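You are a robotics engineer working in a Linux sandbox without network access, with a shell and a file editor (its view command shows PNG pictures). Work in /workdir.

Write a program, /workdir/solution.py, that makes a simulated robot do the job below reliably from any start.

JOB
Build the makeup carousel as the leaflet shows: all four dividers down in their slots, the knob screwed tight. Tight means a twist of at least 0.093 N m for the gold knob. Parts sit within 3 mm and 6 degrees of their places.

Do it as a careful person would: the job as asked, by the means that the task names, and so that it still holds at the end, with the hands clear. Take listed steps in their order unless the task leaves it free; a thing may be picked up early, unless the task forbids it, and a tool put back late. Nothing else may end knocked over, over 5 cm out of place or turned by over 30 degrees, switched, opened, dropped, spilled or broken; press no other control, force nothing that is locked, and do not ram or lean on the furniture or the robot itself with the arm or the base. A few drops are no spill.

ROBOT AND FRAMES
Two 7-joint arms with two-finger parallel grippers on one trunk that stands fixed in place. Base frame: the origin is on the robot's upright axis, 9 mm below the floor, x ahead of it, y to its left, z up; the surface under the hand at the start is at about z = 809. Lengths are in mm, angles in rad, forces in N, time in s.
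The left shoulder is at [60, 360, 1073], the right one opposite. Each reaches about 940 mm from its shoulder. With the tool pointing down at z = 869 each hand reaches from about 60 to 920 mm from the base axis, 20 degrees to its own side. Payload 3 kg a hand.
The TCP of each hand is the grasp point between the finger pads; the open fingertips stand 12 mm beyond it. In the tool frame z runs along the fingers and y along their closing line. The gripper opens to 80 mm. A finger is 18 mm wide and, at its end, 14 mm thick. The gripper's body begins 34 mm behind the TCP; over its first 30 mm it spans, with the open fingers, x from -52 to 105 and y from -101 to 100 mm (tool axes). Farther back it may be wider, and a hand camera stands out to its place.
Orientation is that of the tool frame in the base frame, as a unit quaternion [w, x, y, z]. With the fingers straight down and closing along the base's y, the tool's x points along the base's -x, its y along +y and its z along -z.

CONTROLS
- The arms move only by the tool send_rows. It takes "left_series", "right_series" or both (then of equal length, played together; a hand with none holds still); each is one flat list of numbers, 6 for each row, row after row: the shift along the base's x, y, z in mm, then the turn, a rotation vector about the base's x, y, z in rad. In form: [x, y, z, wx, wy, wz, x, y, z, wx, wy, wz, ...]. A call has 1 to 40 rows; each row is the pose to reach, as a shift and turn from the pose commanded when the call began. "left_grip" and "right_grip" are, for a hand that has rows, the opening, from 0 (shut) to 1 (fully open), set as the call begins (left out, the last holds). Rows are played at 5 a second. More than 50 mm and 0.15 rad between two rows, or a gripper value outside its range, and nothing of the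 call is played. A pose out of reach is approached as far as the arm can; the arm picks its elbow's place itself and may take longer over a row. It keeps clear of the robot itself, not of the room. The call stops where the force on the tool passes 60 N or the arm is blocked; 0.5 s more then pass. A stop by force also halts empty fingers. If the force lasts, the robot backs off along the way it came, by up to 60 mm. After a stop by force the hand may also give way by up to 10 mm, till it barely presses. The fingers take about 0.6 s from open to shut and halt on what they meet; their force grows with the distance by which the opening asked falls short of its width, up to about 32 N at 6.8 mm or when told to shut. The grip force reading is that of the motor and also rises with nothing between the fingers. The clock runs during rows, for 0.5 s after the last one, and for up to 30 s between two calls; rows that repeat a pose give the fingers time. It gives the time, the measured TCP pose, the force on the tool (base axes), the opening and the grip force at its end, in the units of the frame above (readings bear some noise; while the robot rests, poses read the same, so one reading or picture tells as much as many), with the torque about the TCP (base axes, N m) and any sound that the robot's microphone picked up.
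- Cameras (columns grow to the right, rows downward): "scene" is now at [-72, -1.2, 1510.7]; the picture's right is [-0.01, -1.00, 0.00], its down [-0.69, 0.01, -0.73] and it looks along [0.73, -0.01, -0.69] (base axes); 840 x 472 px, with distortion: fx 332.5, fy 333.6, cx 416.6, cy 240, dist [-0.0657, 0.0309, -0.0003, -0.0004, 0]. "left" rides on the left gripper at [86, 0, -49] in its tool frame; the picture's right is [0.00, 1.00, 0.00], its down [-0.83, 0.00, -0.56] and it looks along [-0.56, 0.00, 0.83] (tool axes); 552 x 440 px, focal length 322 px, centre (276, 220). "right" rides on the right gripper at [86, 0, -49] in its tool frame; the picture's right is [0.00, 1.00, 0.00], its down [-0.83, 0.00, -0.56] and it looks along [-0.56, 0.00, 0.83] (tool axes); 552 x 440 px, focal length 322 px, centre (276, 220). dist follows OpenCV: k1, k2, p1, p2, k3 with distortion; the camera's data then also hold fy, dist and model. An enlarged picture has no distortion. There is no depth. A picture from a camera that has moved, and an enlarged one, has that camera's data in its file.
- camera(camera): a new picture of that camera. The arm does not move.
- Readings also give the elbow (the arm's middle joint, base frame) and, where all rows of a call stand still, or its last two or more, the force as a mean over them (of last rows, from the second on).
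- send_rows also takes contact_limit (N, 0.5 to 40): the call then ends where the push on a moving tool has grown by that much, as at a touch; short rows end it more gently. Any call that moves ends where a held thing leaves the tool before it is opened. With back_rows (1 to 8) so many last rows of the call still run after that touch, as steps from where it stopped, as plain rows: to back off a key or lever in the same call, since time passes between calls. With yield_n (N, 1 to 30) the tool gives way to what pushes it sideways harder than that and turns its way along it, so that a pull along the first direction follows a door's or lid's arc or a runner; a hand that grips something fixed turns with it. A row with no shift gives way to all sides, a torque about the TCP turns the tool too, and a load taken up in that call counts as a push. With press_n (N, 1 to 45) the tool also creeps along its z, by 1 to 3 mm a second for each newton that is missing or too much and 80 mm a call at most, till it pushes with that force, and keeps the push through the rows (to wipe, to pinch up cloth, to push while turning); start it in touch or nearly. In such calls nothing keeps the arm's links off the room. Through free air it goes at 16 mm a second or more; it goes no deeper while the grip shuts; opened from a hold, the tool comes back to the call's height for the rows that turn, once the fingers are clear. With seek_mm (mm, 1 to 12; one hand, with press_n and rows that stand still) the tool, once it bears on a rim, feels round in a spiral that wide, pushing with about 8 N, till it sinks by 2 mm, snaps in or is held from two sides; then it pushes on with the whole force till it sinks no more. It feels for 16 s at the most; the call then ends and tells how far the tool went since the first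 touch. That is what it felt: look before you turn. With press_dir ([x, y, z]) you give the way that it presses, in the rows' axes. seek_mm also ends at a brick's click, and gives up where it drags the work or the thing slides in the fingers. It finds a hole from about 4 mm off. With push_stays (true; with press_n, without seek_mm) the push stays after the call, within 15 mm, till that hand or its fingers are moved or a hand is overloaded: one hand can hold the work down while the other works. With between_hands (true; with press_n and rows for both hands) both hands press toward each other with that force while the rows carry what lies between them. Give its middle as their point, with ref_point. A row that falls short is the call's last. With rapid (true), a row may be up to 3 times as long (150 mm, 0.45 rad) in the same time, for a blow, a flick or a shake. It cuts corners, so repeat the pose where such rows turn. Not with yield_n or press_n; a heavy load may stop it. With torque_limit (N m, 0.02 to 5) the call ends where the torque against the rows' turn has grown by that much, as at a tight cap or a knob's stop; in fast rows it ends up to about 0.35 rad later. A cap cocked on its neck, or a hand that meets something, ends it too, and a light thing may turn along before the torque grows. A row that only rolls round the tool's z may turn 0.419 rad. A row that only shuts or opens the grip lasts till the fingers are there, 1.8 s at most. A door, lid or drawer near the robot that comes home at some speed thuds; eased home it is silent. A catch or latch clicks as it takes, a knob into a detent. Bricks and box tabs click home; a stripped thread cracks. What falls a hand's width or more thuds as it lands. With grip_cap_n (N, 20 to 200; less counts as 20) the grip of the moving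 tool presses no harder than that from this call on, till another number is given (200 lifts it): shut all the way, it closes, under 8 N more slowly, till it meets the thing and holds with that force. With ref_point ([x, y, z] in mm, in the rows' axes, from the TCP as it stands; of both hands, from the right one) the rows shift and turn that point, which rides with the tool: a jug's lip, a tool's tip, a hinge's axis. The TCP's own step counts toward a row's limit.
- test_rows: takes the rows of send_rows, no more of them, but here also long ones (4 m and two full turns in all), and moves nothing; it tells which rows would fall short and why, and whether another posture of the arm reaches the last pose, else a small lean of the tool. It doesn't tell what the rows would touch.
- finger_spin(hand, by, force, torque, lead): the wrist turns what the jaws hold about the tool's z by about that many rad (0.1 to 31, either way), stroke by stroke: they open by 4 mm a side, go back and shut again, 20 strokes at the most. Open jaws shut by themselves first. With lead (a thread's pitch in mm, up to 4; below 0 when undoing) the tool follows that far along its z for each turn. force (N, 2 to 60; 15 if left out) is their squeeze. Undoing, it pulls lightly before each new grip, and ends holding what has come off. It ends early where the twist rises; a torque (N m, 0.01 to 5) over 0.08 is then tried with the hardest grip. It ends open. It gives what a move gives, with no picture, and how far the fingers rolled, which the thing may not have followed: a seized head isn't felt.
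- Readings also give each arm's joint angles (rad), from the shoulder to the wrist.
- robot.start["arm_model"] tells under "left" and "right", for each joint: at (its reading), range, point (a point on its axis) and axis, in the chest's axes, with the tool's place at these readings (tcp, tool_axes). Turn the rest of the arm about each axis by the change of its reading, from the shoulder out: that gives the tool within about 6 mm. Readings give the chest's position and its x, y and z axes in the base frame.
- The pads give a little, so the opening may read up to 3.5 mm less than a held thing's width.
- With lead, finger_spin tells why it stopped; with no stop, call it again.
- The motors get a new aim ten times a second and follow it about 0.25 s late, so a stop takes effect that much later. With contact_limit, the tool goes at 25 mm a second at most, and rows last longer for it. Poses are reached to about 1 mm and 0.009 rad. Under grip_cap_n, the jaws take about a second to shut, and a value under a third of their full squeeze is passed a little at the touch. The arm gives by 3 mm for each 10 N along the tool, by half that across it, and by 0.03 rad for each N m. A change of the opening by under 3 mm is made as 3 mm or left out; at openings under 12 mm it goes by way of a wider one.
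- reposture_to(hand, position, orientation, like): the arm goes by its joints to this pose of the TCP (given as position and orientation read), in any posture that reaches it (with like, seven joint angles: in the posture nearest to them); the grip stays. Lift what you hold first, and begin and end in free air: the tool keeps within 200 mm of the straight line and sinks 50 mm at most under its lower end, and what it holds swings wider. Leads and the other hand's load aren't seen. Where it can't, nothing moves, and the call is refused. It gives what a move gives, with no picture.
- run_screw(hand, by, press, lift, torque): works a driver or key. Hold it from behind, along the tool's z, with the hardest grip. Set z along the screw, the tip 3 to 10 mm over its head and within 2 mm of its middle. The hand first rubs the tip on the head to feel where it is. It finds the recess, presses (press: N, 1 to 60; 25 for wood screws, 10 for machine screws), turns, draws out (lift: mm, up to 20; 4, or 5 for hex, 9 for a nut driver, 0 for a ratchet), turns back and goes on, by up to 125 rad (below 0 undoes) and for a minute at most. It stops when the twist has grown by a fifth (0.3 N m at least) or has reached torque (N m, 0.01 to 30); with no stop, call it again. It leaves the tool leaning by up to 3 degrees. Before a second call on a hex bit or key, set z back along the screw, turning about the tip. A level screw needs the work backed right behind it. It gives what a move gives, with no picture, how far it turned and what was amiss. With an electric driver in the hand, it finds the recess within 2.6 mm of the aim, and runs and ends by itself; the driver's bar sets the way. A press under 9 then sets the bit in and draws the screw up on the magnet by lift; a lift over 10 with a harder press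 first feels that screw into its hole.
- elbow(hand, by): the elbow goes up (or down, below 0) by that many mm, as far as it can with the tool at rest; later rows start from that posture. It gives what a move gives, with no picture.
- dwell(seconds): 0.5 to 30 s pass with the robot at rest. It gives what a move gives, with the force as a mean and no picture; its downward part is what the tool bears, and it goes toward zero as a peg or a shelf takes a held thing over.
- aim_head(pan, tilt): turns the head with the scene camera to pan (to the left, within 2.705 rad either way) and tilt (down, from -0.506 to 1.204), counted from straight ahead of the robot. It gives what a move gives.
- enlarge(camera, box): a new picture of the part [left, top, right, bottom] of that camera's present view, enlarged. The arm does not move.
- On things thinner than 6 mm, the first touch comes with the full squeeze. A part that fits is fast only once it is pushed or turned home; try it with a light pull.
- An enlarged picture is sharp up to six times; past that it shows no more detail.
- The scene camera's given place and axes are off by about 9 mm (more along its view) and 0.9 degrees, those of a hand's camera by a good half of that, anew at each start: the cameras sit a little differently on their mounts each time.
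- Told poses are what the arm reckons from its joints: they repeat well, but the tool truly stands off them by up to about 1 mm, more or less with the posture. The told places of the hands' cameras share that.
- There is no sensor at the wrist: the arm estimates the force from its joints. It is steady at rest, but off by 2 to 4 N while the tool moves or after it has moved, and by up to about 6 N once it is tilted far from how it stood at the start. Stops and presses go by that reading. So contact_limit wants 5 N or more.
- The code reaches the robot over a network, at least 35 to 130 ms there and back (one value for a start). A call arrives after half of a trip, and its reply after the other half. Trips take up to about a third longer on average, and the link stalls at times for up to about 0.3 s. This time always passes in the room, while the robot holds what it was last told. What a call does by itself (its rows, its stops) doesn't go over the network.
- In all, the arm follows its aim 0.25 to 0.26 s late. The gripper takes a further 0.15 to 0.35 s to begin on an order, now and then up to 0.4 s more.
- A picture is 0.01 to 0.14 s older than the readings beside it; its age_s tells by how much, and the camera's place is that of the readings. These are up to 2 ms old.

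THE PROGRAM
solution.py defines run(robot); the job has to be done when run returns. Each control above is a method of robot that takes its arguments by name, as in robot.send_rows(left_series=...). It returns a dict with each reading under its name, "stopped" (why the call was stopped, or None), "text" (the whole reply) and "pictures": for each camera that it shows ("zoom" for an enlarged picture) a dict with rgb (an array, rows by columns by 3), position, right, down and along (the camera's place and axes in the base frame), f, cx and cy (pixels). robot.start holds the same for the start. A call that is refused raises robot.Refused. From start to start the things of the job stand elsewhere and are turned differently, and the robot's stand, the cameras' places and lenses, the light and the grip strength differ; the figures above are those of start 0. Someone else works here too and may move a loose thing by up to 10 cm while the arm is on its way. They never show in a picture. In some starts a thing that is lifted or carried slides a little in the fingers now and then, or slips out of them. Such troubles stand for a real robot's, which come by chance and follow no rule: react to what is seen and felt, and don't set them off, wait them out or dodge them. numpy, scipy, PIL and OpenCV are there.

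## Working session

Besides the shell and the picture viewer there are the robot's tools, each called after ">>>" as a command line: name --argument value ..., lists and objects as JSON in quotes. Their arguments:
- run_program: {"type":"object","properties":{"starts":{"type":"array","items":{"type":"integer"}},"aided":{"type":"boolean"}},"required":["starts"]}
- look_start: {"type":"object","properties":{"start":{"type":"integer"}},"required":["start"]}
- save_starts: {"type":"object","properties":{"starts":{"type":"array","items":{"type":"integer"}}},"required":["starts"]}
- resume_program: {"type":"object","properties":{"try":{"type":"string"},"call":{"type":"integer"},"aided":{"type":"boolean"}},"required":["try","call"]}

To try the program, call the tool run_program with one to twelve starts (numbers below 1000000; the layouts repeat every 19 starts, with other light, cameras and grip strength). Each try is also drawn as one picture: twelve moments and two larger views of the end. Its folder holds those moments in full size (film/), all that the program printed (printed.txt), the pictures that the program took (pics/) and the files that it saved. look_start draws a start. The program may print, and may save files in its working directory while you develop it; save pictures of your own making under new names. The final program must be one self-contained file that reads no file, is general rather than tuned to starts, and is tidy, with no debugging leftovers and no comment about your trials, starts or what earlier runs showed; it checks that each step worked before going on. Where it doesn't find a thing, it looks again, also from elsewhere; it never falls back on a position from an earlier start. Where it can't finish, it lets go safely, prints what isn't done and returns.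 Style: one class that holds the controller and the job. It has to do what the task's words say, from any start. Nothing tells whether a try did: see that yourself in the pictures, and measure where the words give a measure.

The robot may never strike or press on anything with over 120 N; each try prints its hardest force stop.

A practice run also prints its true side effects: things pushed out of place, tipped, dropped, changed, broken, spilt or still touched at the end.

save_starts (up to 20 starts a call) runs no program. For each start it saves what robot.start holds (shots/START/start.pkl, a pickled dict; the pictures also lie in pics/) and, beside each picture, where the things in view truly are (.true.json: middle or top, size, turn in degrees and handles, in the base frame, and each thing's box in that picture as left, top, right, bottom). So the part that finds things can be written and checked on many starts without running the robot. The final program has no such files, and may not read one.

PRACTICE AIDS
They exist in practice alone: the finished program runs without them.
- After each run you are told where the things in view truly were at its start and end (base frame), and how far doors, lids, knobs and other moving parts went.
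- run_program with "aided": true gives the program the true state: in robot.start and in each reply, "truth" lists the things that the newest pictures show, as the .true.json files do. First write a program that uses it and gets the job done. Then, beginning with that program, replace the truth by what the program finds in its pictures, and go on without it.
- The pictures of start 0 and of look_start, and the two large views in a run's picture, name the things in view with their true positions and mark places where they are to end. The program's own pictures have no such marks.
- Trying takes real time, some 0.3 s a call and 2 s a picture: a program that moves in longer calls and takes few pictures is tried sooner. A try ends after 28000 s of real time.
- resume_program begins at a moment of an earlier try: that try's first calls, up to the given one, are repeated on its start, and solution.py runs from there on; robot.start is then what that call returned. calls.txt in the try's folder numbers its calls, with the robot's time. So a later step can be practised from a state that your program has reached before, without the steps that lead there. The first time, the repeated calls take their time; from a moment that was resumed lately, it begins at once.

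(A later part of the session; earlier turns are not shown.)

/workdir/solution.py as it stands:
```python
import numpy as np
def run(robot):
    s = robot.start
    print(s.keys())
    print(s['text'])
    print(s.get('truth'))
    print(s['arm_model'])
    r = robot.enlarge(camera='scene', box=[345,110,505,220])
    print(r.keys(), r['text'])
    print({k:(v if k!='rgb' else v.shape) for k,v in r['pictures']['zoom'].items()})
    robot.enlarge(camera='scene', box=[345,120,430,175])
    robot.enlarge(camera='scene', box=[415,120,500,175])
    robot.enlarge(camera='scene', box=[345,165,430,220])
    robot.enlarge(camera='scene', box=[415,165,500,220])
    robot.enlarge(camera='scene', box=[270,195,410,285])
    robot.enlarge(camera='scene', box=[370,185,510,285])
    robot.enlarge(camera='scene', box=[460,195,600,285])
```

View /workdir/runs/001_start0/pics/001_zoom.png

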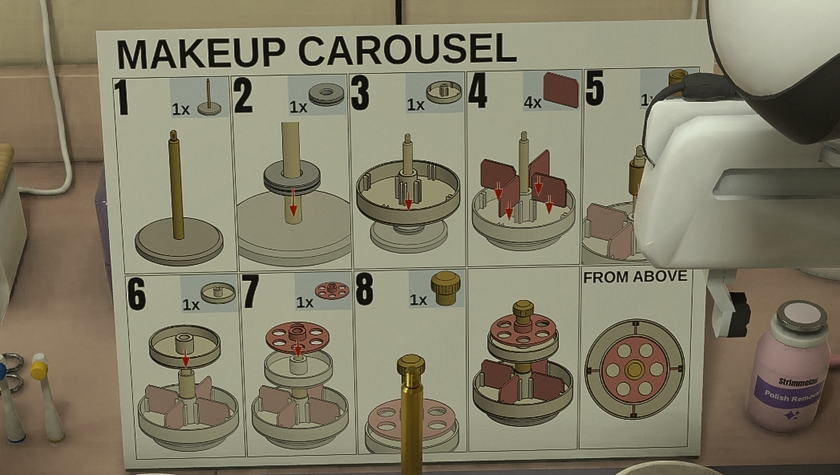

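View /workdir/runs/001_start0/pics/002_zoom.png

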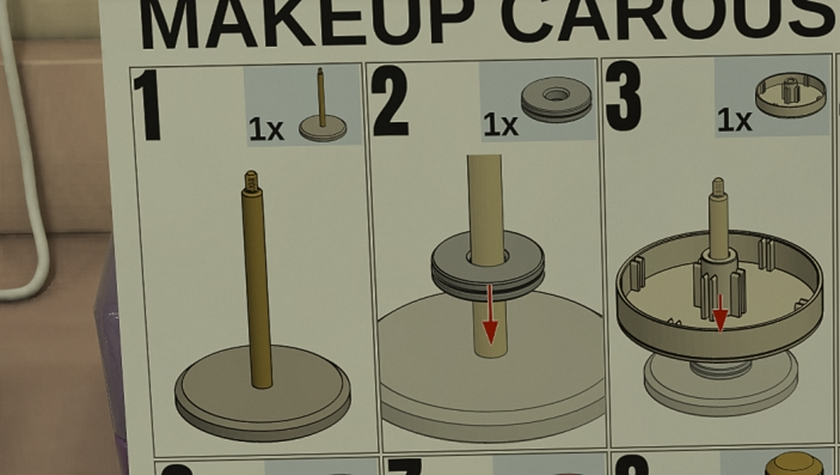

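View /workdir/runs/001_start0/pics/006_zoom.png

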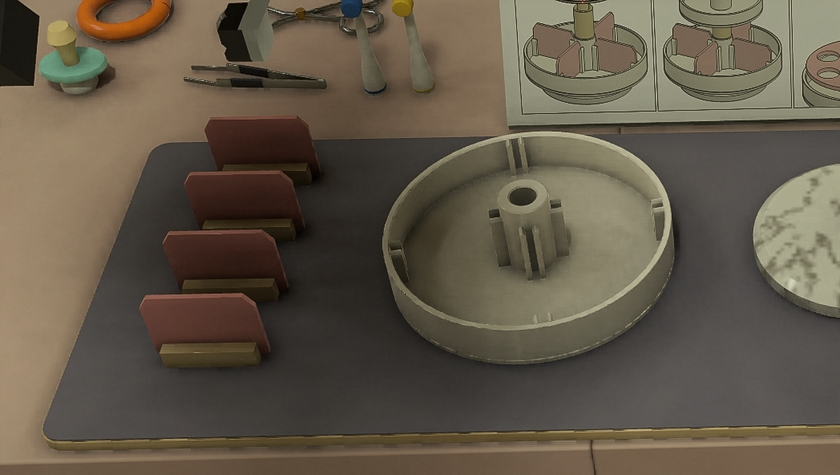

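View /workdir/runs/001_start0/pics/007_zoom.png

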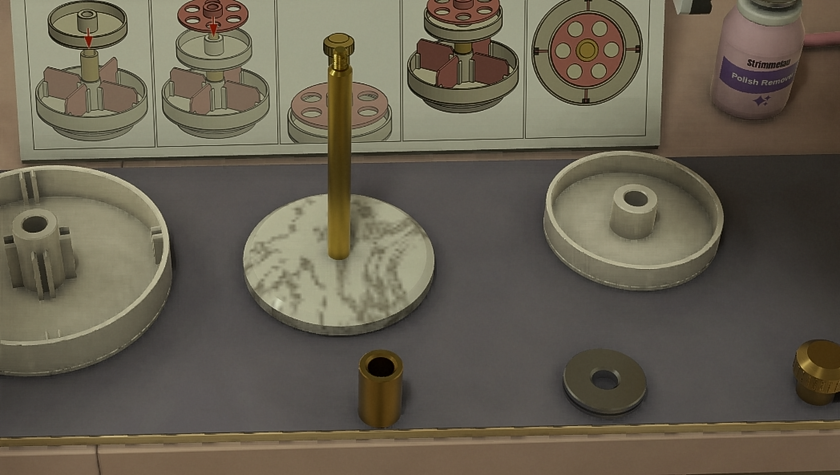

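View /workdir/runs/001_start0/pics/008_zoom.png

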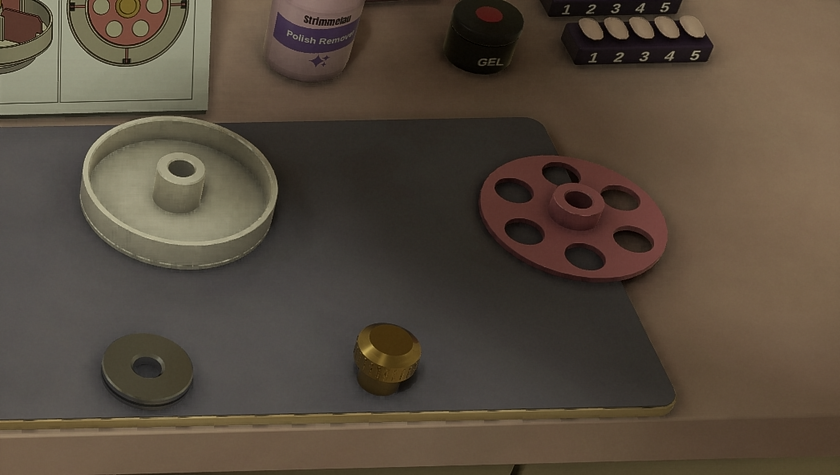

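View /workdir/runs/001_start0/film.png

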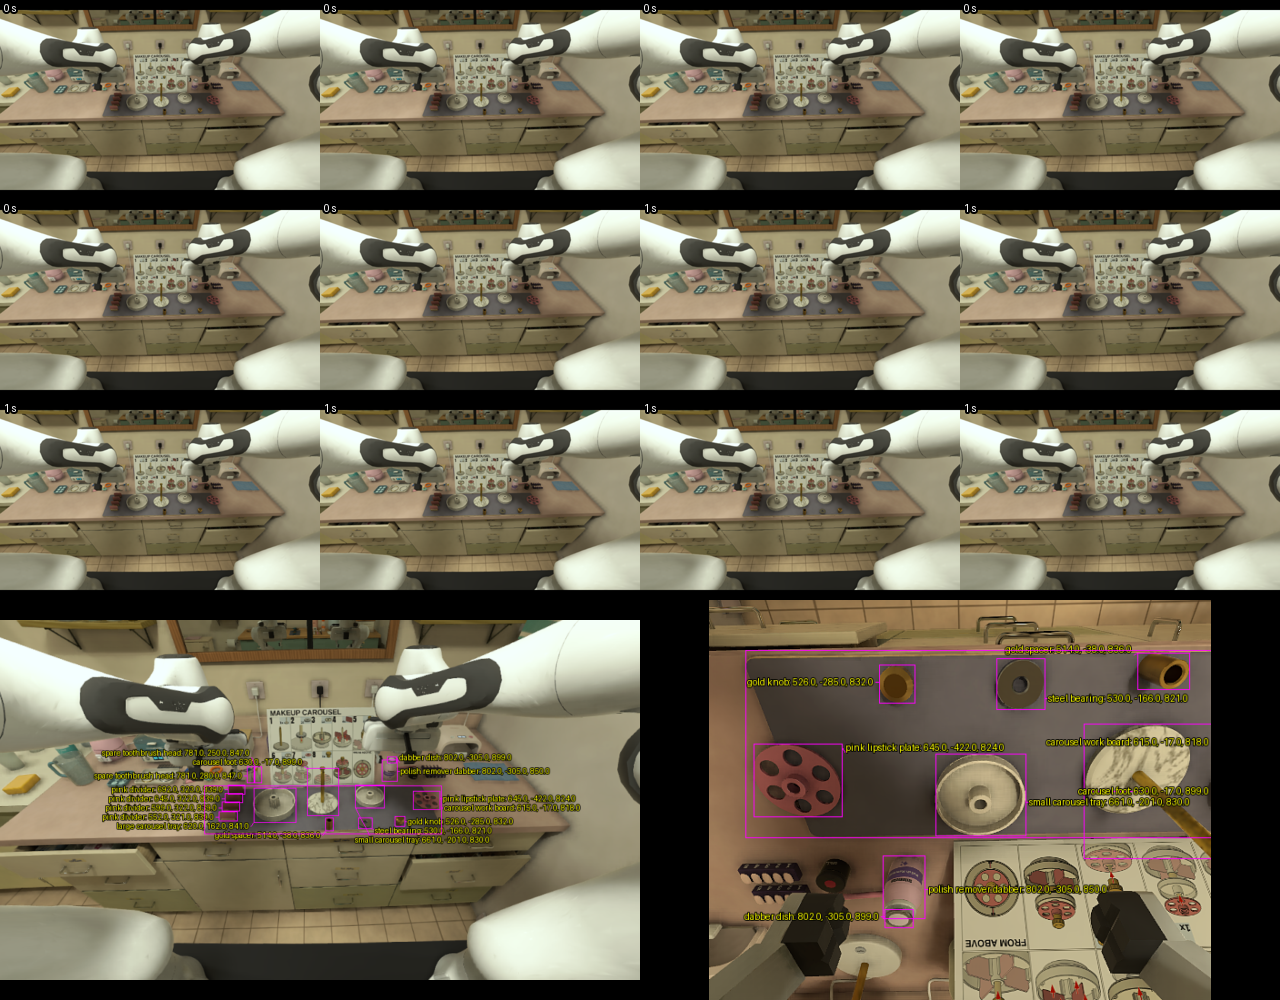

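```bash
cd /workdir; cat > /tmp/a.py <<'EOF'
import json,pickle,numpy as np,cv2
for s in range(20):
    t=json.load(open(f'shots/{s}/pics/000_scene.true.json'))['things']
    d=pickle.load(open(f'shots/{s}/start.pkl','rb'))
    print('---',s,d['left_position'],d['right_position'],d['head pan, tilt'],d['pictures']['scene']['position'],d['pictures']['scene']['f'],d['pictures']['left']['f'],d['pictures']['right']['f'])
    for x in t:
        if 'size' in x and x['name'].split()[0] in('carousel','steel','large','gold','small','pink'):
            print('   ',x['name'][:14].ljust(14),x['centre'],x['size'],x['yaw'],x['tilt'],x['foot_top_z'])
ims=[pickle.load(open(f'shots/{s}/start.pkl','rb'))['pictures']['scene']['rgb'] for s in range(20)]
for k in range(2):
    rows=[np.hstack([cv2.resize(im[80:330,190:650],None,fx=1.4,fy=1.4) for im in ims[k*10+i*2:k*10+i*2+2]]) for i in range(5)]
    cv2.imwrite(f'/tmp/m{k}.png',np.vstack(rows)[...,::-1])
EOF
python3 /tmp/a.py | sed 's/\.0//g'
```

```text
--- 0 [480.4, 271.9, 1083] [542.3, -224.1, 1080.6] [-014, 0.756] [-7.2000e+01 -1.2000e+00  1.5107e+03] 332.5 322.3 322.3
    carousel foot  [630, -17, 899] [116, 116, 165] -89 0 [816, 982]
    steel bearing  [530, -166, 821] [47, 44, 9] -55 0 [816, 825]
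    large carousel [620, 162, 841] [152, 152, 48] -77 0 [816, 865]
    gold spacer    [514, -38, 836] [22, 22, 39] 27 0 [816, 855]
    small carousel [661, -201, 830] [106, 106, 27] -89 0 [816, 844]
    pink lipstick  [645, -422, 824] [101, 101, 16] 173 0 [816, 832]
    pink divider   [552, 321, 839] [59, 3, 45] -89 0 [816, 861]
    pink divider   [599, 322, 839] [59, 3, 45] -89 0 [816, 861]
    pink divider   [645, 322, 839] [59, 3, 45] -89 0 [816, 861]
    pink divider   [692, 323, 839] [59, 3, 45] -89 0 [816, 861]
    gold knob      [526, -285, 832] [31, 31, 31] -45 0 [816, 847]
    carousel work  [615, -17, 818] [834, 229, 19] -89 0 [809, 828]
--- 1 [479.9, 297.3, 1084.8] [573.8, -134.1, 1120.4] [-03, 0.689] [ -68.9   -2.8 1516.8] 330.1 322.3 322.3
    carousel foot  [726, 11, 894] [115, 115, 163] -87 0 [813, 976]
    steel bearing  [650, -140, 817] [46, 44, 9] 120 0 [813, 822]
    large carousel [710, 187, 837] [150, 150, 48] -75 0 [813, 861]
    gold spacer    [614, -206, 832] [22, 22, 38] -118 0 [813, 851]
    small carousel [765, -169, 826] [105, 105, 27] -87 0 [813, 840]
    pink lipstick  [763, -340, 821] [99, 99, 15] -92 0 [813, 828]
    pink divider   [637, 340, 835] [58, 3, 44] -87 0 [813, 857]
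    pink divider   [682, 343, 835] [58, 3, 44] -87 0 [813, 857]
    pink divider   [728, 345, 835] [58, 3, 44] -87 0 [813, 857]
    pink divider   [774, 348, 835] [58, 3, 44] -87 0 [813, 857]
    gold knob      [643, -273, 828] [31, 31, 30] -163 0 [813, 843]
    carousel work  [712, 10, 815] [821, 225, 19] -87 0 [805, 824]
    carousel leafl [930, 22, 935] [412, 189, 260] -87 0 [805, 1065]
--- 2 [452.4, 248.8, 1137.9] [548, -153.4, 1057.4] [028, 0.737] [ -71.2    2.5 1512.5] 324 322.3 322.3
    carousel foot  [662, 2, 894] [120, 120, 170] -87 0 [809, 979]
    steel bearing  [603, -126, 813] [48, 45, 9] -87 0 [809, 818]
    large carousel [630, 197, 834] [156, 156, 50] -34 0 [809, 859]
    gold spacer    [573, -190, 829] [23, 23, 40] -19 0 [809, 849]
    small carousel [704, -215, 823] [109, 109, 28] 7 0 [809, 837]
    pink lipstick  [740, -344, 817] [104, 104, 16] -174 0 [809, 825]
    pink divider   [570, 346, 832] [60, 3, 46] -87 0 [809, 855]
    pink divider   [618, 349, 832] [60, 3, 46] -87 0 [809, 855]
    pink divider   [665, 351, 832] [60, 3, 46] -87 0 [809, 855]
    pink divider   [713, 353, 832] [60, 3, 46] -87 0 [809, 855]
    gold knob      [561, -279, 825] [32, 32, 32] 132 0 [809, 841]
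    carousel work  [646, 1, 811] [857, 235, 20] -87 0 [801, 821]
    carousel leafl [868, 12, 943] [451, 207, 285] -87 0 [801, 1086]
--- 3 [539, 316.7, 1083.2] [619.2, -177.4, 1108.4] [017, 0.777] [-7.3200e+01  1.5000e+00  1.5087e+03] 300.7 322.3 322.3
    carousel foot  [589, 3, 881] [116, 116, 165] 152 0 [799, 964]
    steel bearing  [533, -139, 803] [46, 44, 9] -144 0 [799, 807]
    large carousel [559, 203, 823] [152, 152, 48] -179 0 [799, 847]
    gold spacer    [569, -218, 818] [22, 22, 39] 78 0 [799, 837]
    small carousel [648, -158, 812] [106, 106, 27] -86 0 [799, 826]
    pink lipstick  [654, -380, 806] [101, 101, 15] -175 0 [799, 814]
    pink divider   [512, 356, 821] [58, 3, 44] -86 0 [799, 843]
    pink divider   [559, 359, 821] [58, 3, 44] -86 0 [799, 843]
    pink divider   [605, 362, 821] [58, 3, 44] -86 0 [799, 843]
    pink divider   [651, 365, 821] [58, 3, 44] -86 0 [799, 843]
    gold knob      [558, -335, 814] [31, 31, 31] -49 0 [799, 830]
--- 4 [547.7, 337, 1069.5] [531, -191.6, 1095.9] [-098, 0.759] [ -72.6   -8.9 1510.4] 375.7 322.3 322.3
    carousel foot  [628, -64, 882] [115, 115, 164] -95 0 [800, 964]
    steel bearing  [513, -162, 805] [46, 44, 9] 36 0 [800, 809]
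    large carousel [637, 114, 824] [151, 151, 48] -83 0 [800, 848]
    gold spacer    [522, -461, 820] [22, 22, 38] -144 0 [800, 839]
    small carousel [640, -248, 814] [106, 106, 27] -95 0 [800, 827]
    pink lipstick  [641, -434, 808] [100, 100, 15] -113 0 [800, 816]
    pink divider   [587, 278, 822] [58, 3, 44] -95 0 [800, 845]
    pink divider   [633, 274, 822] [58, 3, 44] -95 0 [800, 845]
    pink divider   [679, 270, 822] [58, 3, 44] -95 0 [800, 845]
    pink divider   [725, 266, 822] [58, 3, 44] -95 0 [800, 845]
    gold knob      [521, -40, 816] [31, 31, 31] 11 0 [800, 831]
    carousel work  [613, -62, 802] [827, 227, 19] -95 0 [793, 812]
    carousel leafl [833, -74, 922] [409, 187, 258] -95 0 [793, 1051]
--- 5 [530.7, 302.7, 1093.3] [574.8, -151, 1069.9] [-017, 0.73] [ -70.8   -1.6 1513. ] 350.4 322.3 322.3
    carousel foot  [690, 50, 900] [117, 117, 166] -84 0 [817, 983]
    steel bearing  [792, -262, 821] [47, 44, 9] 94 0 [817, 826]
    large carousel [618, 217, 841] [153, 153, 49] 111 0 [817, 866]
    gold spacer    [699, -292, 837] [22, 22, 39] -168 0 [817, 856]
    small carousel [738, -131, 831] [107, 107, 27] -84 0 [817, 844]
    pink lipstick  [756, -382, 823] [101, 101, 16] -84 7 [809, 836]
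    pink divider   [583, 381, 839] [59, 3, 45] -84 0 [817, 862]
    pink divider   [629, 386, 839] [59, 3, 45] -84 0 [817, 862]
    pink divider   [676, 391, 839] [59, 3, 45] -84 0 [817, 862]
    pink divider   [722, 395, 839] [59, 3, 45] -84 0 [817, 862]
    gold knob      [610, -342, 833] [31, 31, 31] 33 0 [817, 848]
    carousel work  [676, 48, 819] [837, 230, 19] -84 0 [809, 829]
--- 6 [621, 289.7, 1154.2] [590.9, -208.6, 1139] [-0.244, 0.824] [ -78.5  -21.4 1504.5] 347.2 322.3 322.3
    carousel foot  [566, -74, 883] [115, 115, 163] -94 0 [801, 964]
    steel bearing  [457, -89, 805] [46, 44, 9] 2 0 [801, 810]
    large carousel [581, 94, 825] [150, 150, 48] 165 0 [801, 849]
    gold spacer    [551, -363, 820] [22, 22, 38] -30 0 [801, 839]
    small carousel [582, -258, 814] [105, 105, 27] -94 0 [801, 828]
    pink lipstick  [566, -510, 806] [100, 100, 15] -60 6 [791, 821]
    pink divider   [519, 265, 823] [58, 3, 44] -94 0 [801, 845]
    pink divider   [565, 262, 823] [58, 3, 44] -94 0 [801, 845]
    pink divider   [611, 259, 823] [58, 3, 44] -94 0 [801, 845]
    pink divider   [657, 255, 823] [58, 3, 44] -94 0 [801, 845]
    gold knob      [467, -278, 816] [31, 31, 31] 61 0 [801, 832]
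    carousel leafl [771, -89, 932] [437, 201, 276] -94 0 [793, 1070]
--- 7 [566.9, 161.1, 1085.7] [489.6, -281.6, 1134.1] [-0.122, 0.684] [ -69.2  -11.7 1517.4] 358.9 322.3 322.3
    carousel foot  [735, -119, 885] [114, 114, 162] -107 0 [804, 967]
    steel bearing  [643, -263, 809] [46, 43, 9] -157 0 [804, 813]
    large carousel [697, 84, 828] [149, 149, 48] 10 0 [804, 852]
    gold spacer    [700, -552, 816] [22, 22, 38] -90 0 [797, 835]
    small carousel [742, -294, 818] [104, 104, 27] -93 0 [804, 831]
    pink lipstick  [698, -455, 812] [99, 99, 15] -11 0 [804, 820]
    pink divider   [670, 224, 826] [57, 3, 44] -93 0 [804, 848]
    pink divider   [716, 222, 826] [57, 3, 44] -93 0 [804, 848]
    pink divider   [761, 219, 826] [57, 3, 44] -93 0 [804, 848]
    pink divider   [807, 217, 826] [57, 3, 44] -93 0 [804, 848]
    gold knob      [611, -191, 819] [30, 30, 30] -106 0 [804, 835]
    carousel work  [709, -111, 806] [818, 225, 19] -93 0 [797, 816]
--- 8 [566.1, 388.2, 1145.9] [667.2, -185.2, 1116] [07, 0.7] [ -69.5    6.7 1515.9] 314.5 322.3 322.3
    carousel foot  [730, 40, 890] [117, 117, 166] -84 0 [807, 973]
    steel bearing  [620, -9, 811] [47, 44, 9] 57 0 [807, 816]
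    large carousel [692, 234, 831] [153, 153, 49] -149 0 [807, 855]
    gold spacer    [678, -357, 826] [22, 22, 39] 83 0 [807, 846]
    small carousel [703, -162, 820] [107, 107, 27] -170 0 [807, 834]
    pink lipstick  [764, -305, 815] [101, 101, 16] 14 0 [807, 822]
    pink divider   [623, 371, 829] [59, 3, 45] -84 0 [807, 852]
    pink divider   [670, 376, 829] [59, 3, 45] -84 0 [807, 852]
    pink divider   [716, 381, 829] [59, 3, 45] -84 0 [807, 852]
    pink divider   [763, 385, 829] [59, 3, 45] -84 0 [807, 852]
    gold knob      [752, -61, 822] [31, 31, 31] -85 0 [807, 838]
    carousel work  [715, 38, 809] [837, 230, 19] -84 0 [799, 818]
--- 9 [451.2, 360.7, 1097.4] [523.4, -122.4, 1142] [-051, 0.852] [ -77.6   -4.3 1502.1] 381.9 322.3 322.3
    carousel foot  [473, 40, 893] [114, 114, 162] 167 0 [812, 974]
    steel bearing  [437, -349, 816] [46, 43, 9] -148 0 [812, 820]
    large carousel [502, 232, 835] [149, 149, 48] -109 0 [812, 859]
    gold spacer    [469, -223, 831] [22, 22, 38] -53 0 [812, 850]
    small carousel [572, -157, 825] [104, 104, 27] -91 0 [812, 838]
    pink lipstick  [592, -357, 819] [99, 99, 15] -172 0 [812, 827]
    pink divider   [482, 358, 833] [57, 3, 44] -91 0 [812, 855]
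    pink divider   [528, 357, 833] [57, 3, 44] -91 0 [812, 855]
    pink divider   [573, 356, 833] [57, 3, 44] -91 0 [812, 855]
    pink divider   [619, 355, 833] [57, 3, 44] -91 0 [812, 855]
    gold knob      [579, -81, 827] [30, 30, 30] -3 0 [812, 842]
    carousel work  [533, 24, 814] [818, 224, 19] -91 0 [804, 823]
    carousel leafl [756, 13, 929] [397, 182, 251] -91 0 [804, 1055]
--- 10 [570.9, 188.1, 1078.5] [532.2, -306.3, 1063.9] [-056, 0.771] [ -72.9   -5.  1509.3] 407.9 322.3 322.3
    carousel foot  [597, -83, 898] [117, 117, 166] -91 0 [815, 981]
    steel bearing  [504, -211, 819] [47, 45, 9] 21 0 [815, 824]
    large carousel [577, 124, 839] [153, 153, 49] 175 0 [815, 864]
    gold spacer    [472, -419, 835] [23, 23, 39] 111 0 [815, 854]
    small carousel [624, -269, 829] [107, 107, 27] -91 0 [815, 842]
    pink lipstick  [646, -404, 823] [101, 101, 16] 14 0 [815, 831]
    pink divider   [527, 259, 837] [59, 3, 45] -91 0 [815, 860]
    pink divider   [574, 259, 837] [59, 3, 45] -91 0 [815, 860]
    pink divider   [621, 258, 837] [59, 3, 45] -91 0 [815, 860]
    pink divider   [668, 258, 837] [59, 3, 45] -91 0 [815, 860]
    gold knob      [646, -602, 823] [31, 31, 31] -59 180 [807, 838]
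--- 11 [522.5, 180.9, 1064.9] [574.3, -311.9, 1099.6] [-0.178, 0.742] [ -72.8  -16.4 1511.9] 351.1 322.3 322.3
    carousel foot  [620, -117, 886] [113, 113, 161] 109 0 [805, 967]
    steel bearing  [583, -276, 810] [45, 43, 9] -163 0 [805, 814]
    large carousel [657, 80, 829] [148, 148, 47] -117 0 [805, 853]
    gold spacer    [732, -186, 824] [22, 22, 38] -156 0 [805, 843]
    small carousel [704, -299, 819] [104, 104, 26] -92 0 [805, 832]
    pink lipstick  [700, -440, 813] [98, 98, 15] -92 0 [805, 820]
    pink divider   [618, 214, 827] [57, 3, 43] -92 0 [805, 849]
    pink divider   [664, 213, 827] [57, 3, 43] -92 0 [805, 849]
    pink divider   [709, 212, 827] [57, 3, 43] -92 0 [805, 849]
    pink divider   [754, 210, 827] [57, 3, 43] -92 0 [805, 849]
    gold knob      [612, -509, 820] [30, 30, 30] 175 0 [805, 836]
    carousel work  [666, -118, 807] [813, 223, 19] -92 0 [798, 817]
--- 12 [552.8, 108.5, 1117.4] [470.6, -310, 1145.8] [-0.265, 0.709] [ -73.   -24.8 1515. ] 415.2 322.3 322.3
    carousel foot  [680, -211, 883] [111, 111, 158] -97 0 [804, 962]
    steel bearing  [578, -336, 808] [45, 42, 8] 108 0 [804, 812]
    large carousel [693, -39, 827] [146, 146, 46] -85 0 [804, 850]
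    gold spacer    [634, -481, 822] [21, 21, 37] 149 0 [804, 841]
    small carousel [687, -389, 817] [102, 102, 26] -97 0 [804, 830]
    pink lipstick  [690, -632, 809] [97, 97, 15] -174 7 [795, 823]
    pink divider   [648, 120, 825] [56, 3, 43] -97 0 [804, 846]
    pink divider   [692, 115, 825] [56, 3, 43] -97 0 [804, 846]
    pink divider   [736, 110, 825] [56, 3, 43] -97 0 [804, 846]
    pink divider   [781, 105, 825] [56, 3, 43] -97 0 [804, 846]
    gold knob      [552, -487, 819] [30, 30, 30] -119 0 [804, 833]
    carousel work  [666, -209, 806] [799, 219, 19] -97 0 [796, 815]
--- 13 [577, 210.5, 1069.9] [529.2, -171.1, 1126.4] [-098, 0.737] [ -71.6   -9.  1512.5] 329.4 322.3 322.3
    carousel foot  [607, -42, 885] [112, 112, 159] -30 0 [805, 964]
    steel bearing  [555, -162, 809] [45, 43, 8] 10 0 [805, 814]
    large carousel [672, 129, 828] [146, 146, 47] -81 0 [805, 852]
    gold spacer    [533, -405, 824] [22, 22, 37] 83 0 [805, 842]
    small carousel [686, -222, 818] [102, 102, 26] -93 0 [805, 831]
    pink lipstick  [637, -441, 813] [97, 97, 15] -149 0 [805, 820]
    pink divider   [618, 286, 827] [56, 3, 43] -93 0 [805, 848]
    pink divider   [662, 283, 827] [56, 3, 43] -93 0 [805, 848]
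    pink divider   [707, 281, 827] [56, 3, 43] -93 0 [805, 848]
    pink divider   [752, 278, 827] [56, 3, 43] -93 0 [805, 848]
    gold knob      [579, -276, 820] [30, 30, 30] -127 0 [805, 835]
    carousel work  [655, -43, 807] [802, 220, 19] -93 0 [798, 816]
--- 14 [465.3, 273.7, 1113.1] [573.9, -164.1, 1151] [068, 0.703] [ -69.7    6.4 1515.7] 316.1 322.3 322.3
    carousel foot  [662, 33, 887] [115, 115, 163] 96 0 [805, 968]
    steel bearing  [651, -92, 809] [46, 44, 9] -86 0 [805, 814]
    large carousel [685, 207, 829] [150, 150, 48] -74 0 [805, 853]
    gold spacer    [633, -173, 824] [22, 22, 38] 80 0 [805, 843]
    small carousel [741, -192, 819] [105, 105, 27] 16 0 [805, 832]
    pink lipstick  [775, -338, 813] [99, 99, 15] -74 0 [805, 820]
    pink divider   [609, 360, 827] [58, 3, 44] -86 0 [805, 849]
    pink divider   [655, 363, 827] [58, 3, 44] -86 0 [805, 849]
    pink divider   [700, 366, 827] [58, 3, 44] -86 0 [805, 849]
    pink divider   [746, 370, 827] [58, 3, 44] -86 0 [805, 849]
    gold knob      [645, -334, 820] [31, 31, 30] -137 0 [805, 836]
    carousel work  [690, 30, 807] [822, 226, 19] -86 0 [797, 817]
--- 15 [582.7, 265, 1059] [595.1, -208.9, 1058.6] [017, 0.724] [ -70.4    1.6 1513.6] 339.8 322.3 322.3
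    carousel foot  [698, -38, 893] [117, 117, 166] -90 0 [810, 976]
    steel bearing  [627, -171, 814] [47, 44, 9] 17 0 [810, 819]
    large carousel [679, 186, 834] [153, 153, 49] 179 0 [810, 858]
    gold spacer    [639, -413, 829] [22, 22, 39] 110 0 [810, 849]
    small carousel [729, -223, 823] [107, 107, 27] -90 0 [810, 837]
    pink lipstick  [730, -369, 818] [101, 101, 16] -90 0 [810, 825]
    pink divider   [622, 302, 832] [59, 3, 45] -90 0 [810, 855]
    pink divider   [669, 303, 832] [59, 3, 45] -90 0 [810, 855]
    pink divider   [715, 303, 832] [59, 3, 45] -90 0 [810, 855]
    pink divider   [762, 304, 832] [59, 3, 45] -90 0 [810, 855]
    gold knob      [615, -282, 825] [31, 31, 31] 129 0 [810, 841]
    carousel work  [683, -38, 812] [838, 230, 19] -90 0 [802, 821]
--- 16 [551.6, 402.3, 1113.3] [486, -171.3, 1159.8] [04, 0.695] [ -69.1    3.8 1516.4] 357.6 322.3 322.3
    carousel foot  [724, 69, 894] [115, 115, 163] -87 0 [813, 976]
    steel bearing  [724, -55, 817] [46, 44, 9] 172 0 [813, 821]
    large carousel [665, 252, 837] [150, 150, 48] -124 0 [813, 860]
    gold spacer    [692, -280, 832] [22, 22, 38] 82 0 [813, 851]
    small carousel [718, -181, 826] [105, 105, 27] 99 0 [813, 839]
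    pink lipstick  [803, -339, 820] [99, 99, 15] 109 0 [813, 828]
    pink divider   [638, 401, 835] [58, 3, 44] -87 0 [813, 857]
    pink divider   [683, 403, 835] [58, 3, 44] -87 0 [813, 857]
    pink divider   [729, 405, 835] [58, 3, 44] -87 0 [813, 857]
    pink divider   [775, 407, 835] [58, 3, 44] -87 0 [813, 857]
    gold knob      [626, -230, 828] [31, 31, 31] -109 0 [813, 843]
--- 17 [599.7, 130.7, 1134.6] [479.8, -285.7, 1111.4] [-0.162, 0.764] [ -73.7  -14.8 1509.9] 306.5 322.3 322.3
    carousel foot  [605, -130, 884] [115, 115, 163] 72 0 [802, 965]
    steel bearing  [533, -274, 806] [46, 44, 9] -75 0 [802, 811]
    large carousel [579, 55, 826] [150, 150, 48] -18 0 [802, 850]
    gold spacer    [501, -336, 821] [22, 22, 38] -93 0 [802, 840]
    small carousel [641, -307, 815] [105, 105, 27] -93 0 [802, 829]
    pink lipstick  [604, -538, 809] [100, 100, 15] 29 9 [791, 827]
    pink divider   [564, 214, 824] [58, 3, 44] -93 0 [802, 846]
    pink divider   [610, 212, 824] [58, 3, 44] -93 0 [802, 846]
    pink divider   [656, 210, 824] [58, 3, 44] -93 0 [802, 846]
    pink divider   [702, 208, 824] [58, 3, 44] -93 0 [802, 846]
    gold knob      [542, -396, 817] [31, 31, 31] 177 0 [802, 833]
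    carousel work  [606, -123, 804] [824, 226, 19] -93 0 [794, 813]
--- 18 [494.7, 171.4, 1151.8] [479.8, -334.9, 1133.6] [-079, 0.771] [ -73.1   -7.1 1509.3] 359.1 322.3 322.3
    carousel foot  [619, -109, 884] [117, 117, 166] -87 0 [801, 967]
    steel bearing  [563, -235, 806] [47, 44, 9] -87 0 [801, 810]
    large carousel [602, 70, 825] [153, 153, 49] -75 0 [801, 850]
    gold spacer    [522, -310, 821] [22, 22, 39] 42 0 [801, 840]
    small carousel [660, -292, 815] [107, 107, 27] -87 0 [801, 828]
    pink lipstick  [651, -433, 809] [101, 101, 16] 91 0 [801, 817]
    pink divider   [526, 226, 824] [59, 3, 45] -87 0 [801, 846]
    pink divider   [572, 229, 824] [59, 3, 45] -87 0 [801, 846]
    pink divider   [619, 232, 824] [59, 3, 45] -87 0 [801, 846]
    pink divider   [666, 235, 824] [59, 3, 45] -87 0 [801, 846]
    gold knob      [561, -499, 817] [31, 31, 31] 110 0 [801, 832]
    carousel work  [605, -110, 803] [837, 230, 19] -87 0 [793, 813]
--- 19 [564.5, 299.7, 1118.6] [657.1, -157.2, 1099.8] [-059, 0.749] [ -71.9   -5.4 1511.3] 384.2 322.3 322.3
    carousel foot  [630, -17, 899] [116, 116, 165] -89 0 [816, 982]
    steel bearing  [530, -165, 821] [47, 44, 9] -55 0 [816, 825]
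    large carousel [620, 162, 841] [152, 152, 48] -77 0 [816, 865]
    gold spacer    [514, -38, 836] [22, 22, 39] 27 0 [816, 855]
    small carousel [661, -201, 830] [106, 106, 27] -89 0 [816, 844]
    pink lipstick  [645, -422, 824] [101, 101, 16] 173 0 [816, 832]
    pink divider   [552, 321, 839] [59, 3, 45] -89 0 [816, 861]
    pink divider   [599, 322, 839] [59, 3, 45] -89 0 [816, 861]
    pink divider   [645, 322, 839] [59, 3, 45] -89 0 [816, 861]
    pink divider   [692, 323, 839] [59, 3, 45] -89 0 [816, 861]
    gold knob      [526, -285, 832] [31, 31, 31] -45 0 [816, 847]
    carousel leafl [840, -19, 943] [426, 195, 269] -89 0 [809, 1078]
    carousel work  [615, -17, 818] [834, 229, 19] -89 0 [809, 828]
```

View /tmp/m0.png

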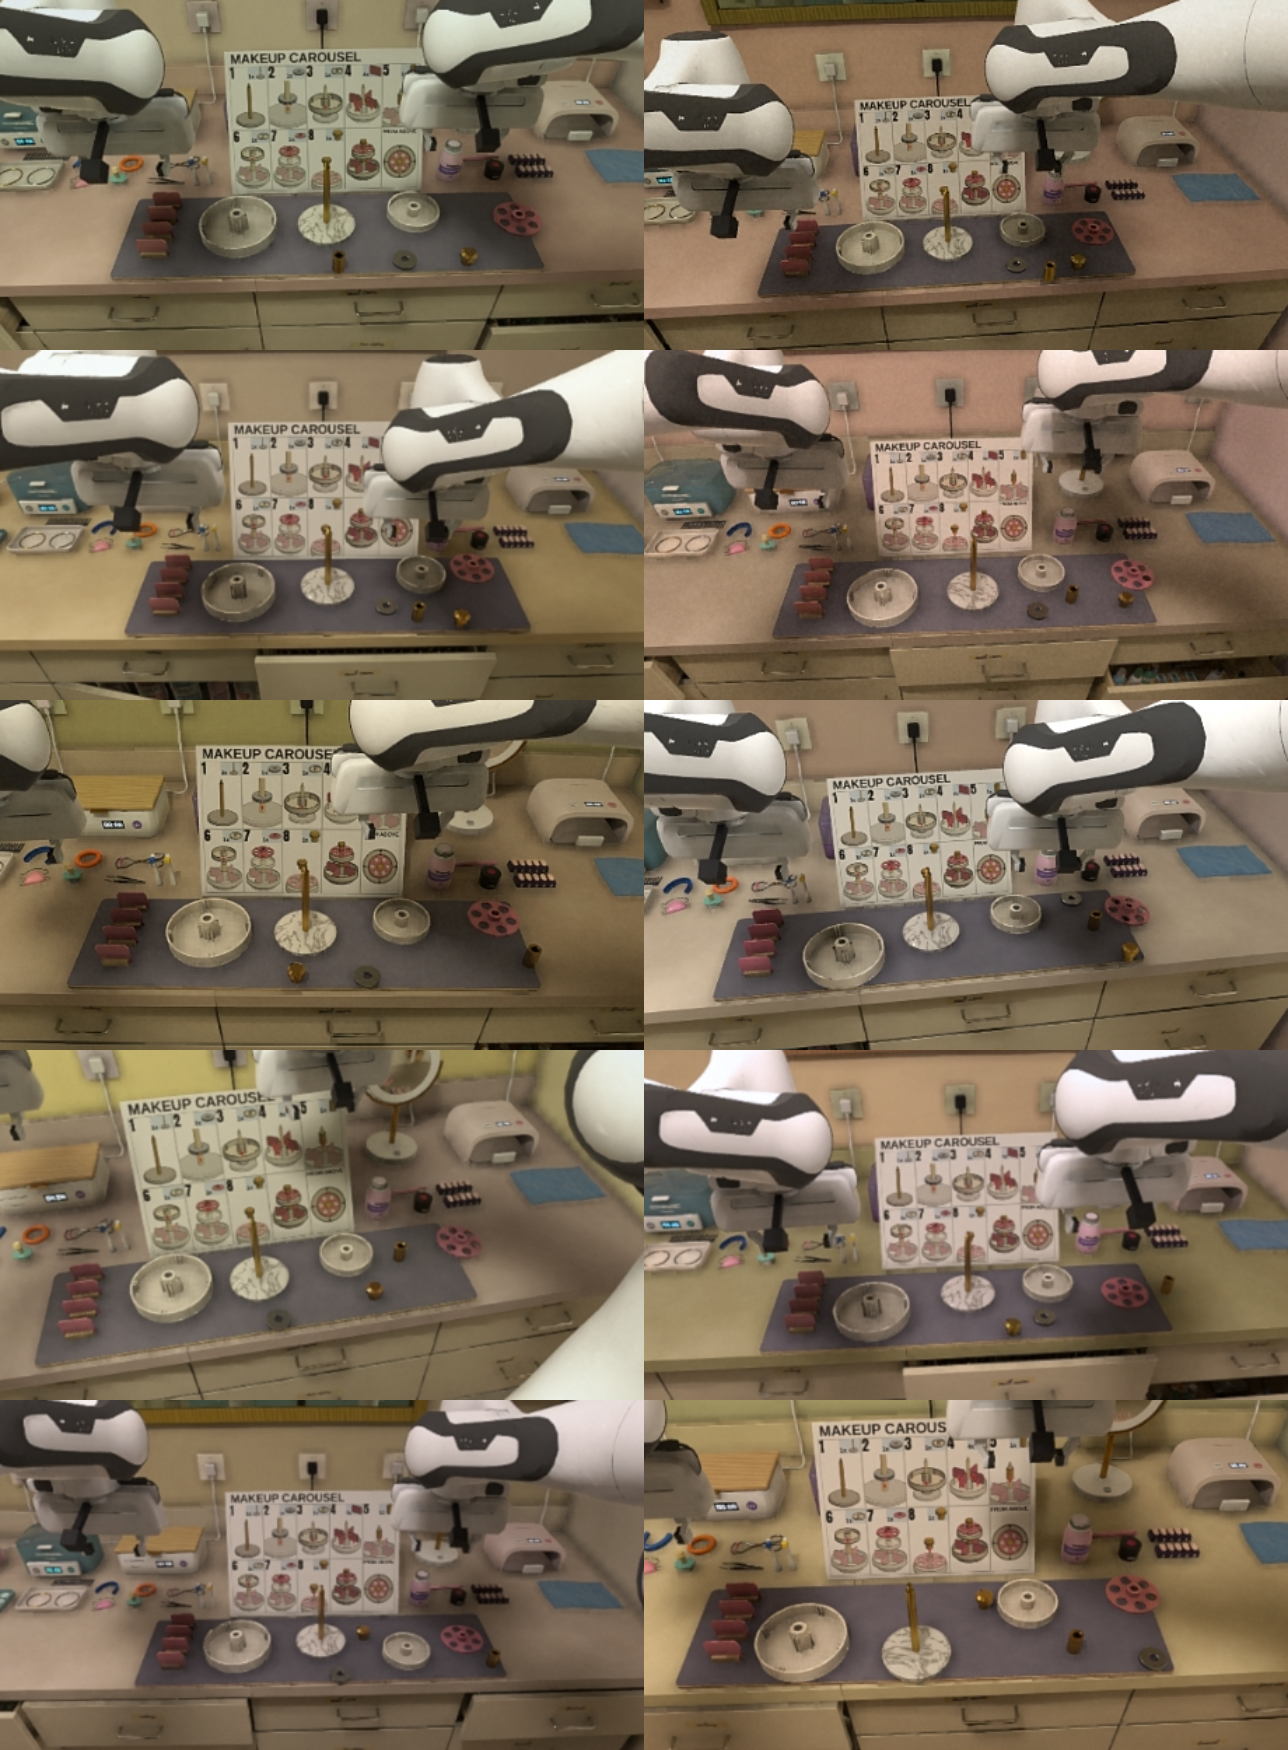

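View /tmp/m1.png

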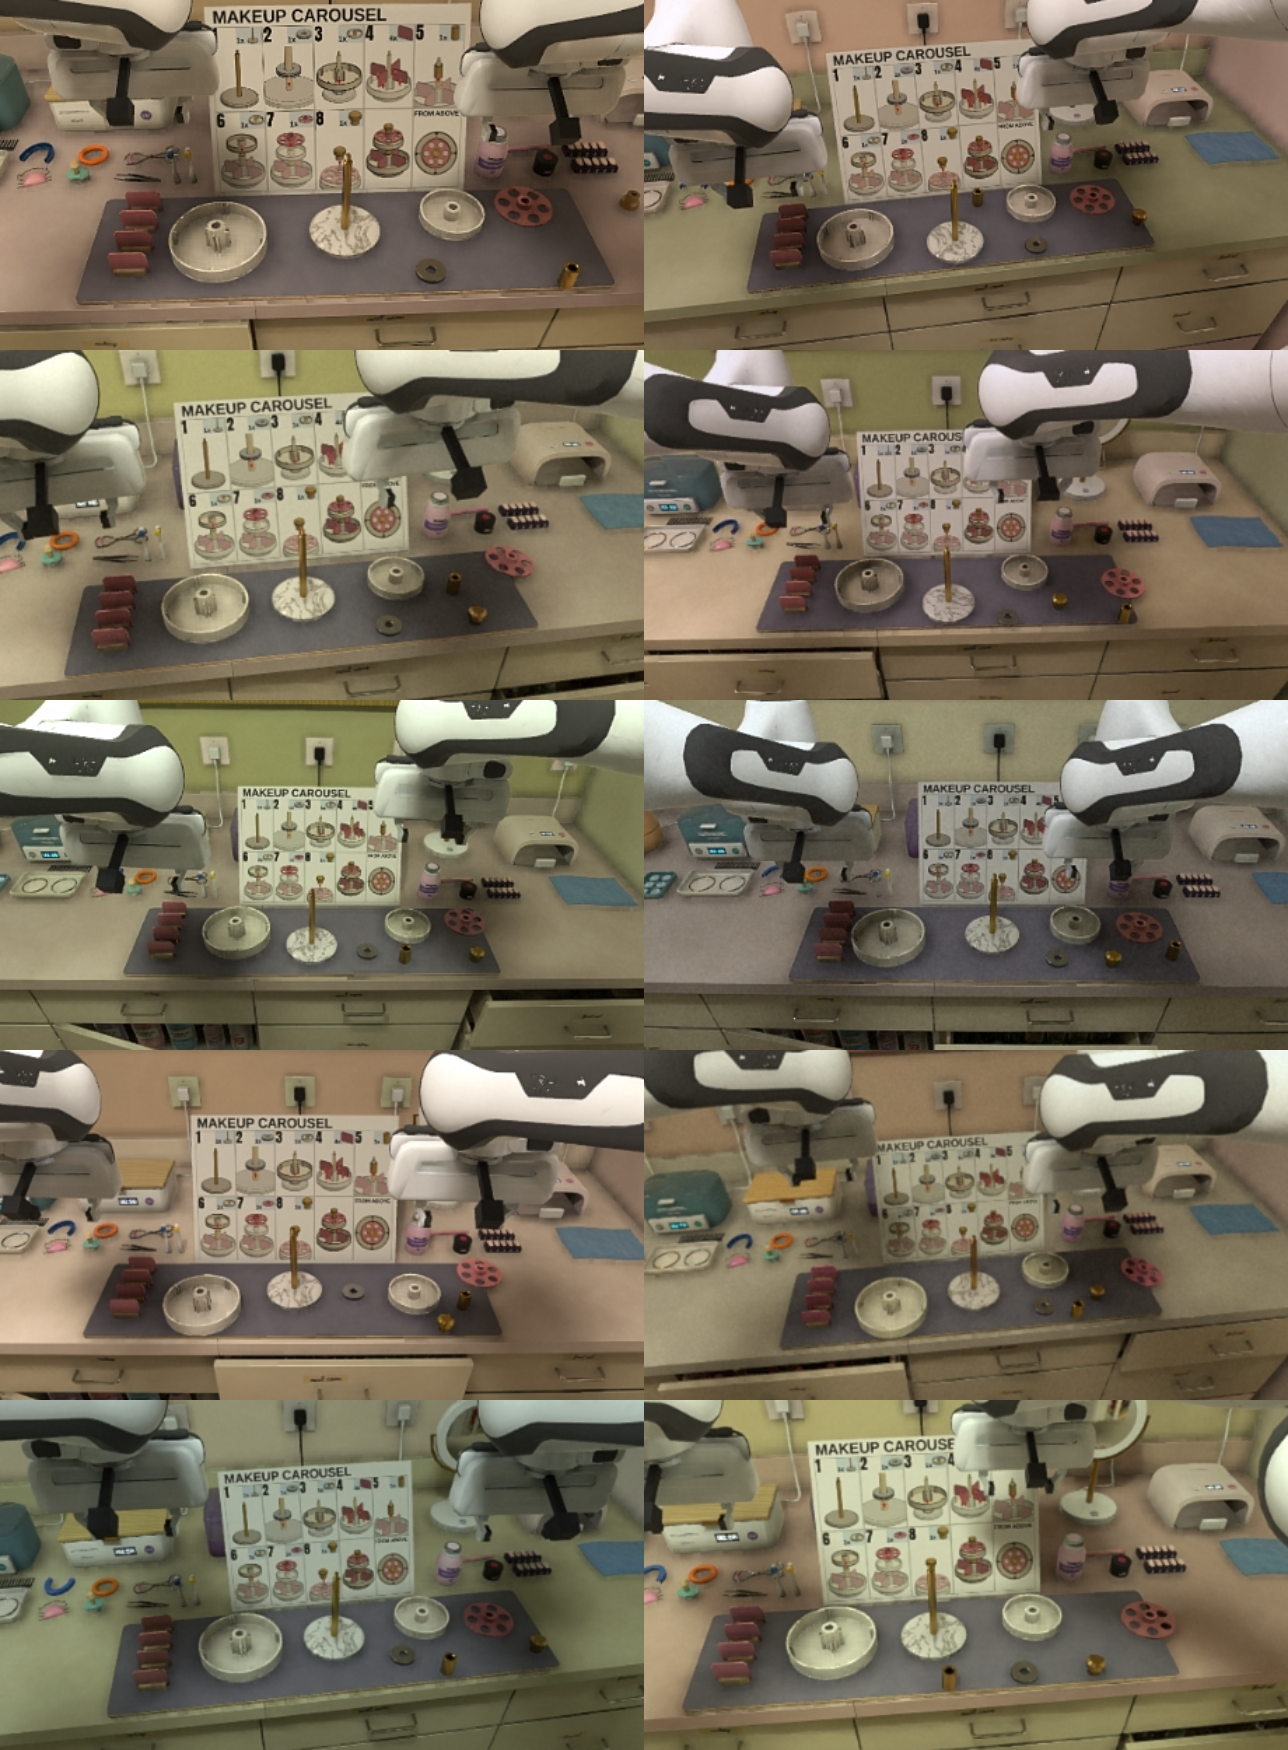

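View /workdir/runs/001_start0/pics/003_zoom.png

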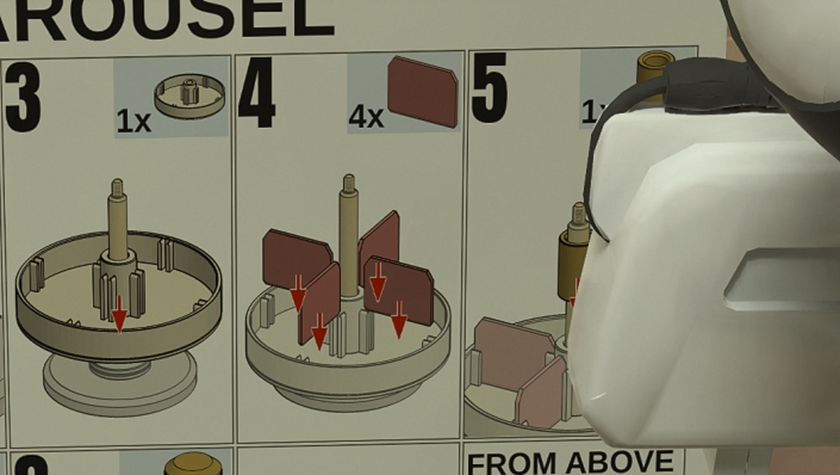

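View /workdir/runs/001_start0/pics/005_zoom.png

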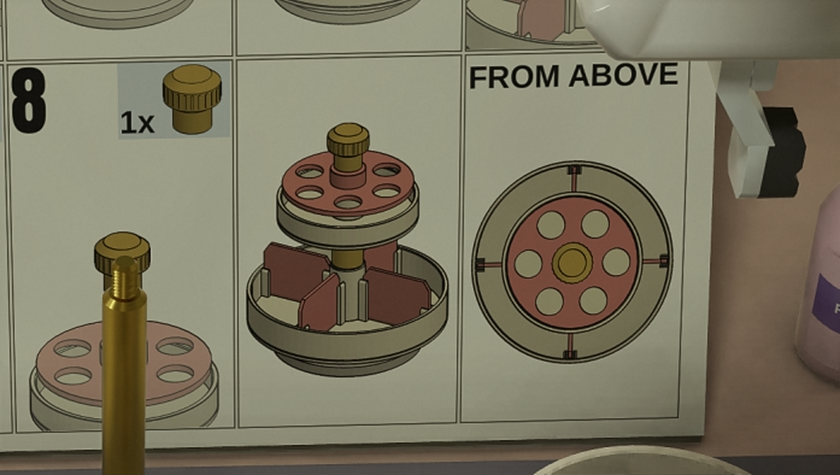

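```bash
mkdir -p /workdir/dev; cd /workdir
cat > dev/base.py <<'EOF'
import numpy as np, pickle
from scipy.spatial.transform import Rotation as Rot
DOWN = np.diag([-1.,1.,-1.])
def tool(yaw=0., tilt=0.):
    # tilt>0: camera side goes down
    return Rot.from_euler('z', yaw).as_matrix() @ Rot.from_euler('y', -tilt).as_matrix() @ DOWN
class B:
    def __init__(s, robot):
        s.r = robot; s.st = dict(robot.start); s.truth = robot.start.get('truth')
    def upd(s, r):
        s.st.update(r); return r
    def pose(s, h):
        q = s.st[h+'_orientation']
        return np.array(s.st[h+'_position'], float), Rot.from_quat([*q[1:], q[0]]).as_matrix()
    def move(s, h, p=None, R=None, grip=None, step=40., rstep=0.13, hold=0, **kw):
        p0, R0 = s.pose(h)
        d = np.zeros(3) if p is None else np.asarray(p, float) - p0
        w = np.zeros(3) if R is None else Rot.from_matrix(R @ R0.T).as_rotvec()
        n = int(min(40-hold, max(1, np.ceil(np.linalg.norm(d)/step), np.ceil(np.linalg.norm(w)/rstep))))
        rows = [np.r_[d, w]*min(1,(i+1)/n) for i in range(n+hold)]
        a = {h+'_series': [float(x) for x in np.ravel(rows)]}
        if grip is not None: a[h+'_grip'] = grip/80.
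        return s.upd(s.r.send_rows(**a, **kw))
    def show(s, h, tag=''):
        t = s.st
        print(tag, 't', t['clock'], t[h+'_position'], 'F', t[h+'_force'], 'M', t[h+'_moment'], 'o', t[h+'_opening'], t[h+'_grip_force'], t['stopped'], [l for l in t['text'].split('\n') if not l.startswith(('left_','right_','chest','head','clock'))])
    def T(s, name, i=0):
        return [t for t in s.truth if name in t['name']][i]
EOF
cat dev/base.py > solution.py; cat >> solution.py <<'EOF'
def run(robot):
    b = B(robot)
    c = np.array(b.T('large')['centre'])
    r = b.move('left', c+[20,0,90], tool()); print(r['text'], r['pictures'].keys())
    robot.camera(camera='left')
    robot.enlarge(camera='left', box=[100,80,452,360])
    robot.enlarge(camera='left', box=[216,130,336,250])
    c = np.array(b.T('divider')['centre'])
    b.move('left', c+[-20,0,50], tool())
    robot.camera(camera='left')
    b.move('left', [500,250,1100], tool())
    c = np.array(b.T('foot')['centre'])
    b.move('right', c+[-10,0,110], tool())
    robot.camera(camera='right')
    robot.enlarge(camera='right', box=[216,180,336,300])
    for n,dz in (('knob',35),('bearing',30),('spacer',45),('lipstick',40),('small',50)):
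        c = np.array(b.T(n)['centre'])
        b.move('right', [*c[:2],1020], tool())
        b.move('right', c+[-10,0,dz], tool())
        robot.camera(camera='right')
        b.move('right', [*c[:2],1020], tool())
    b.move('right', [500,-100,1150], tool(np.pi/2), grip=30)
    b.move('left', [450,350,1150], tool())
    robot.aim_head(pan=-0.17, tilt=0.5)
    robot.camera(camera='scene')
    robot.enlarge(camera='scene', box=[330,150,500,300])
    b.move('right', [500,-100,1150], tool(0), grip=30)
    b.move('left', [500,200,1150], tool(-np.pi/2, 0.97))
    robot.camera(camera='left')
    b.show('left'); b.show('right')
EOF
```

```text
(no output)
```

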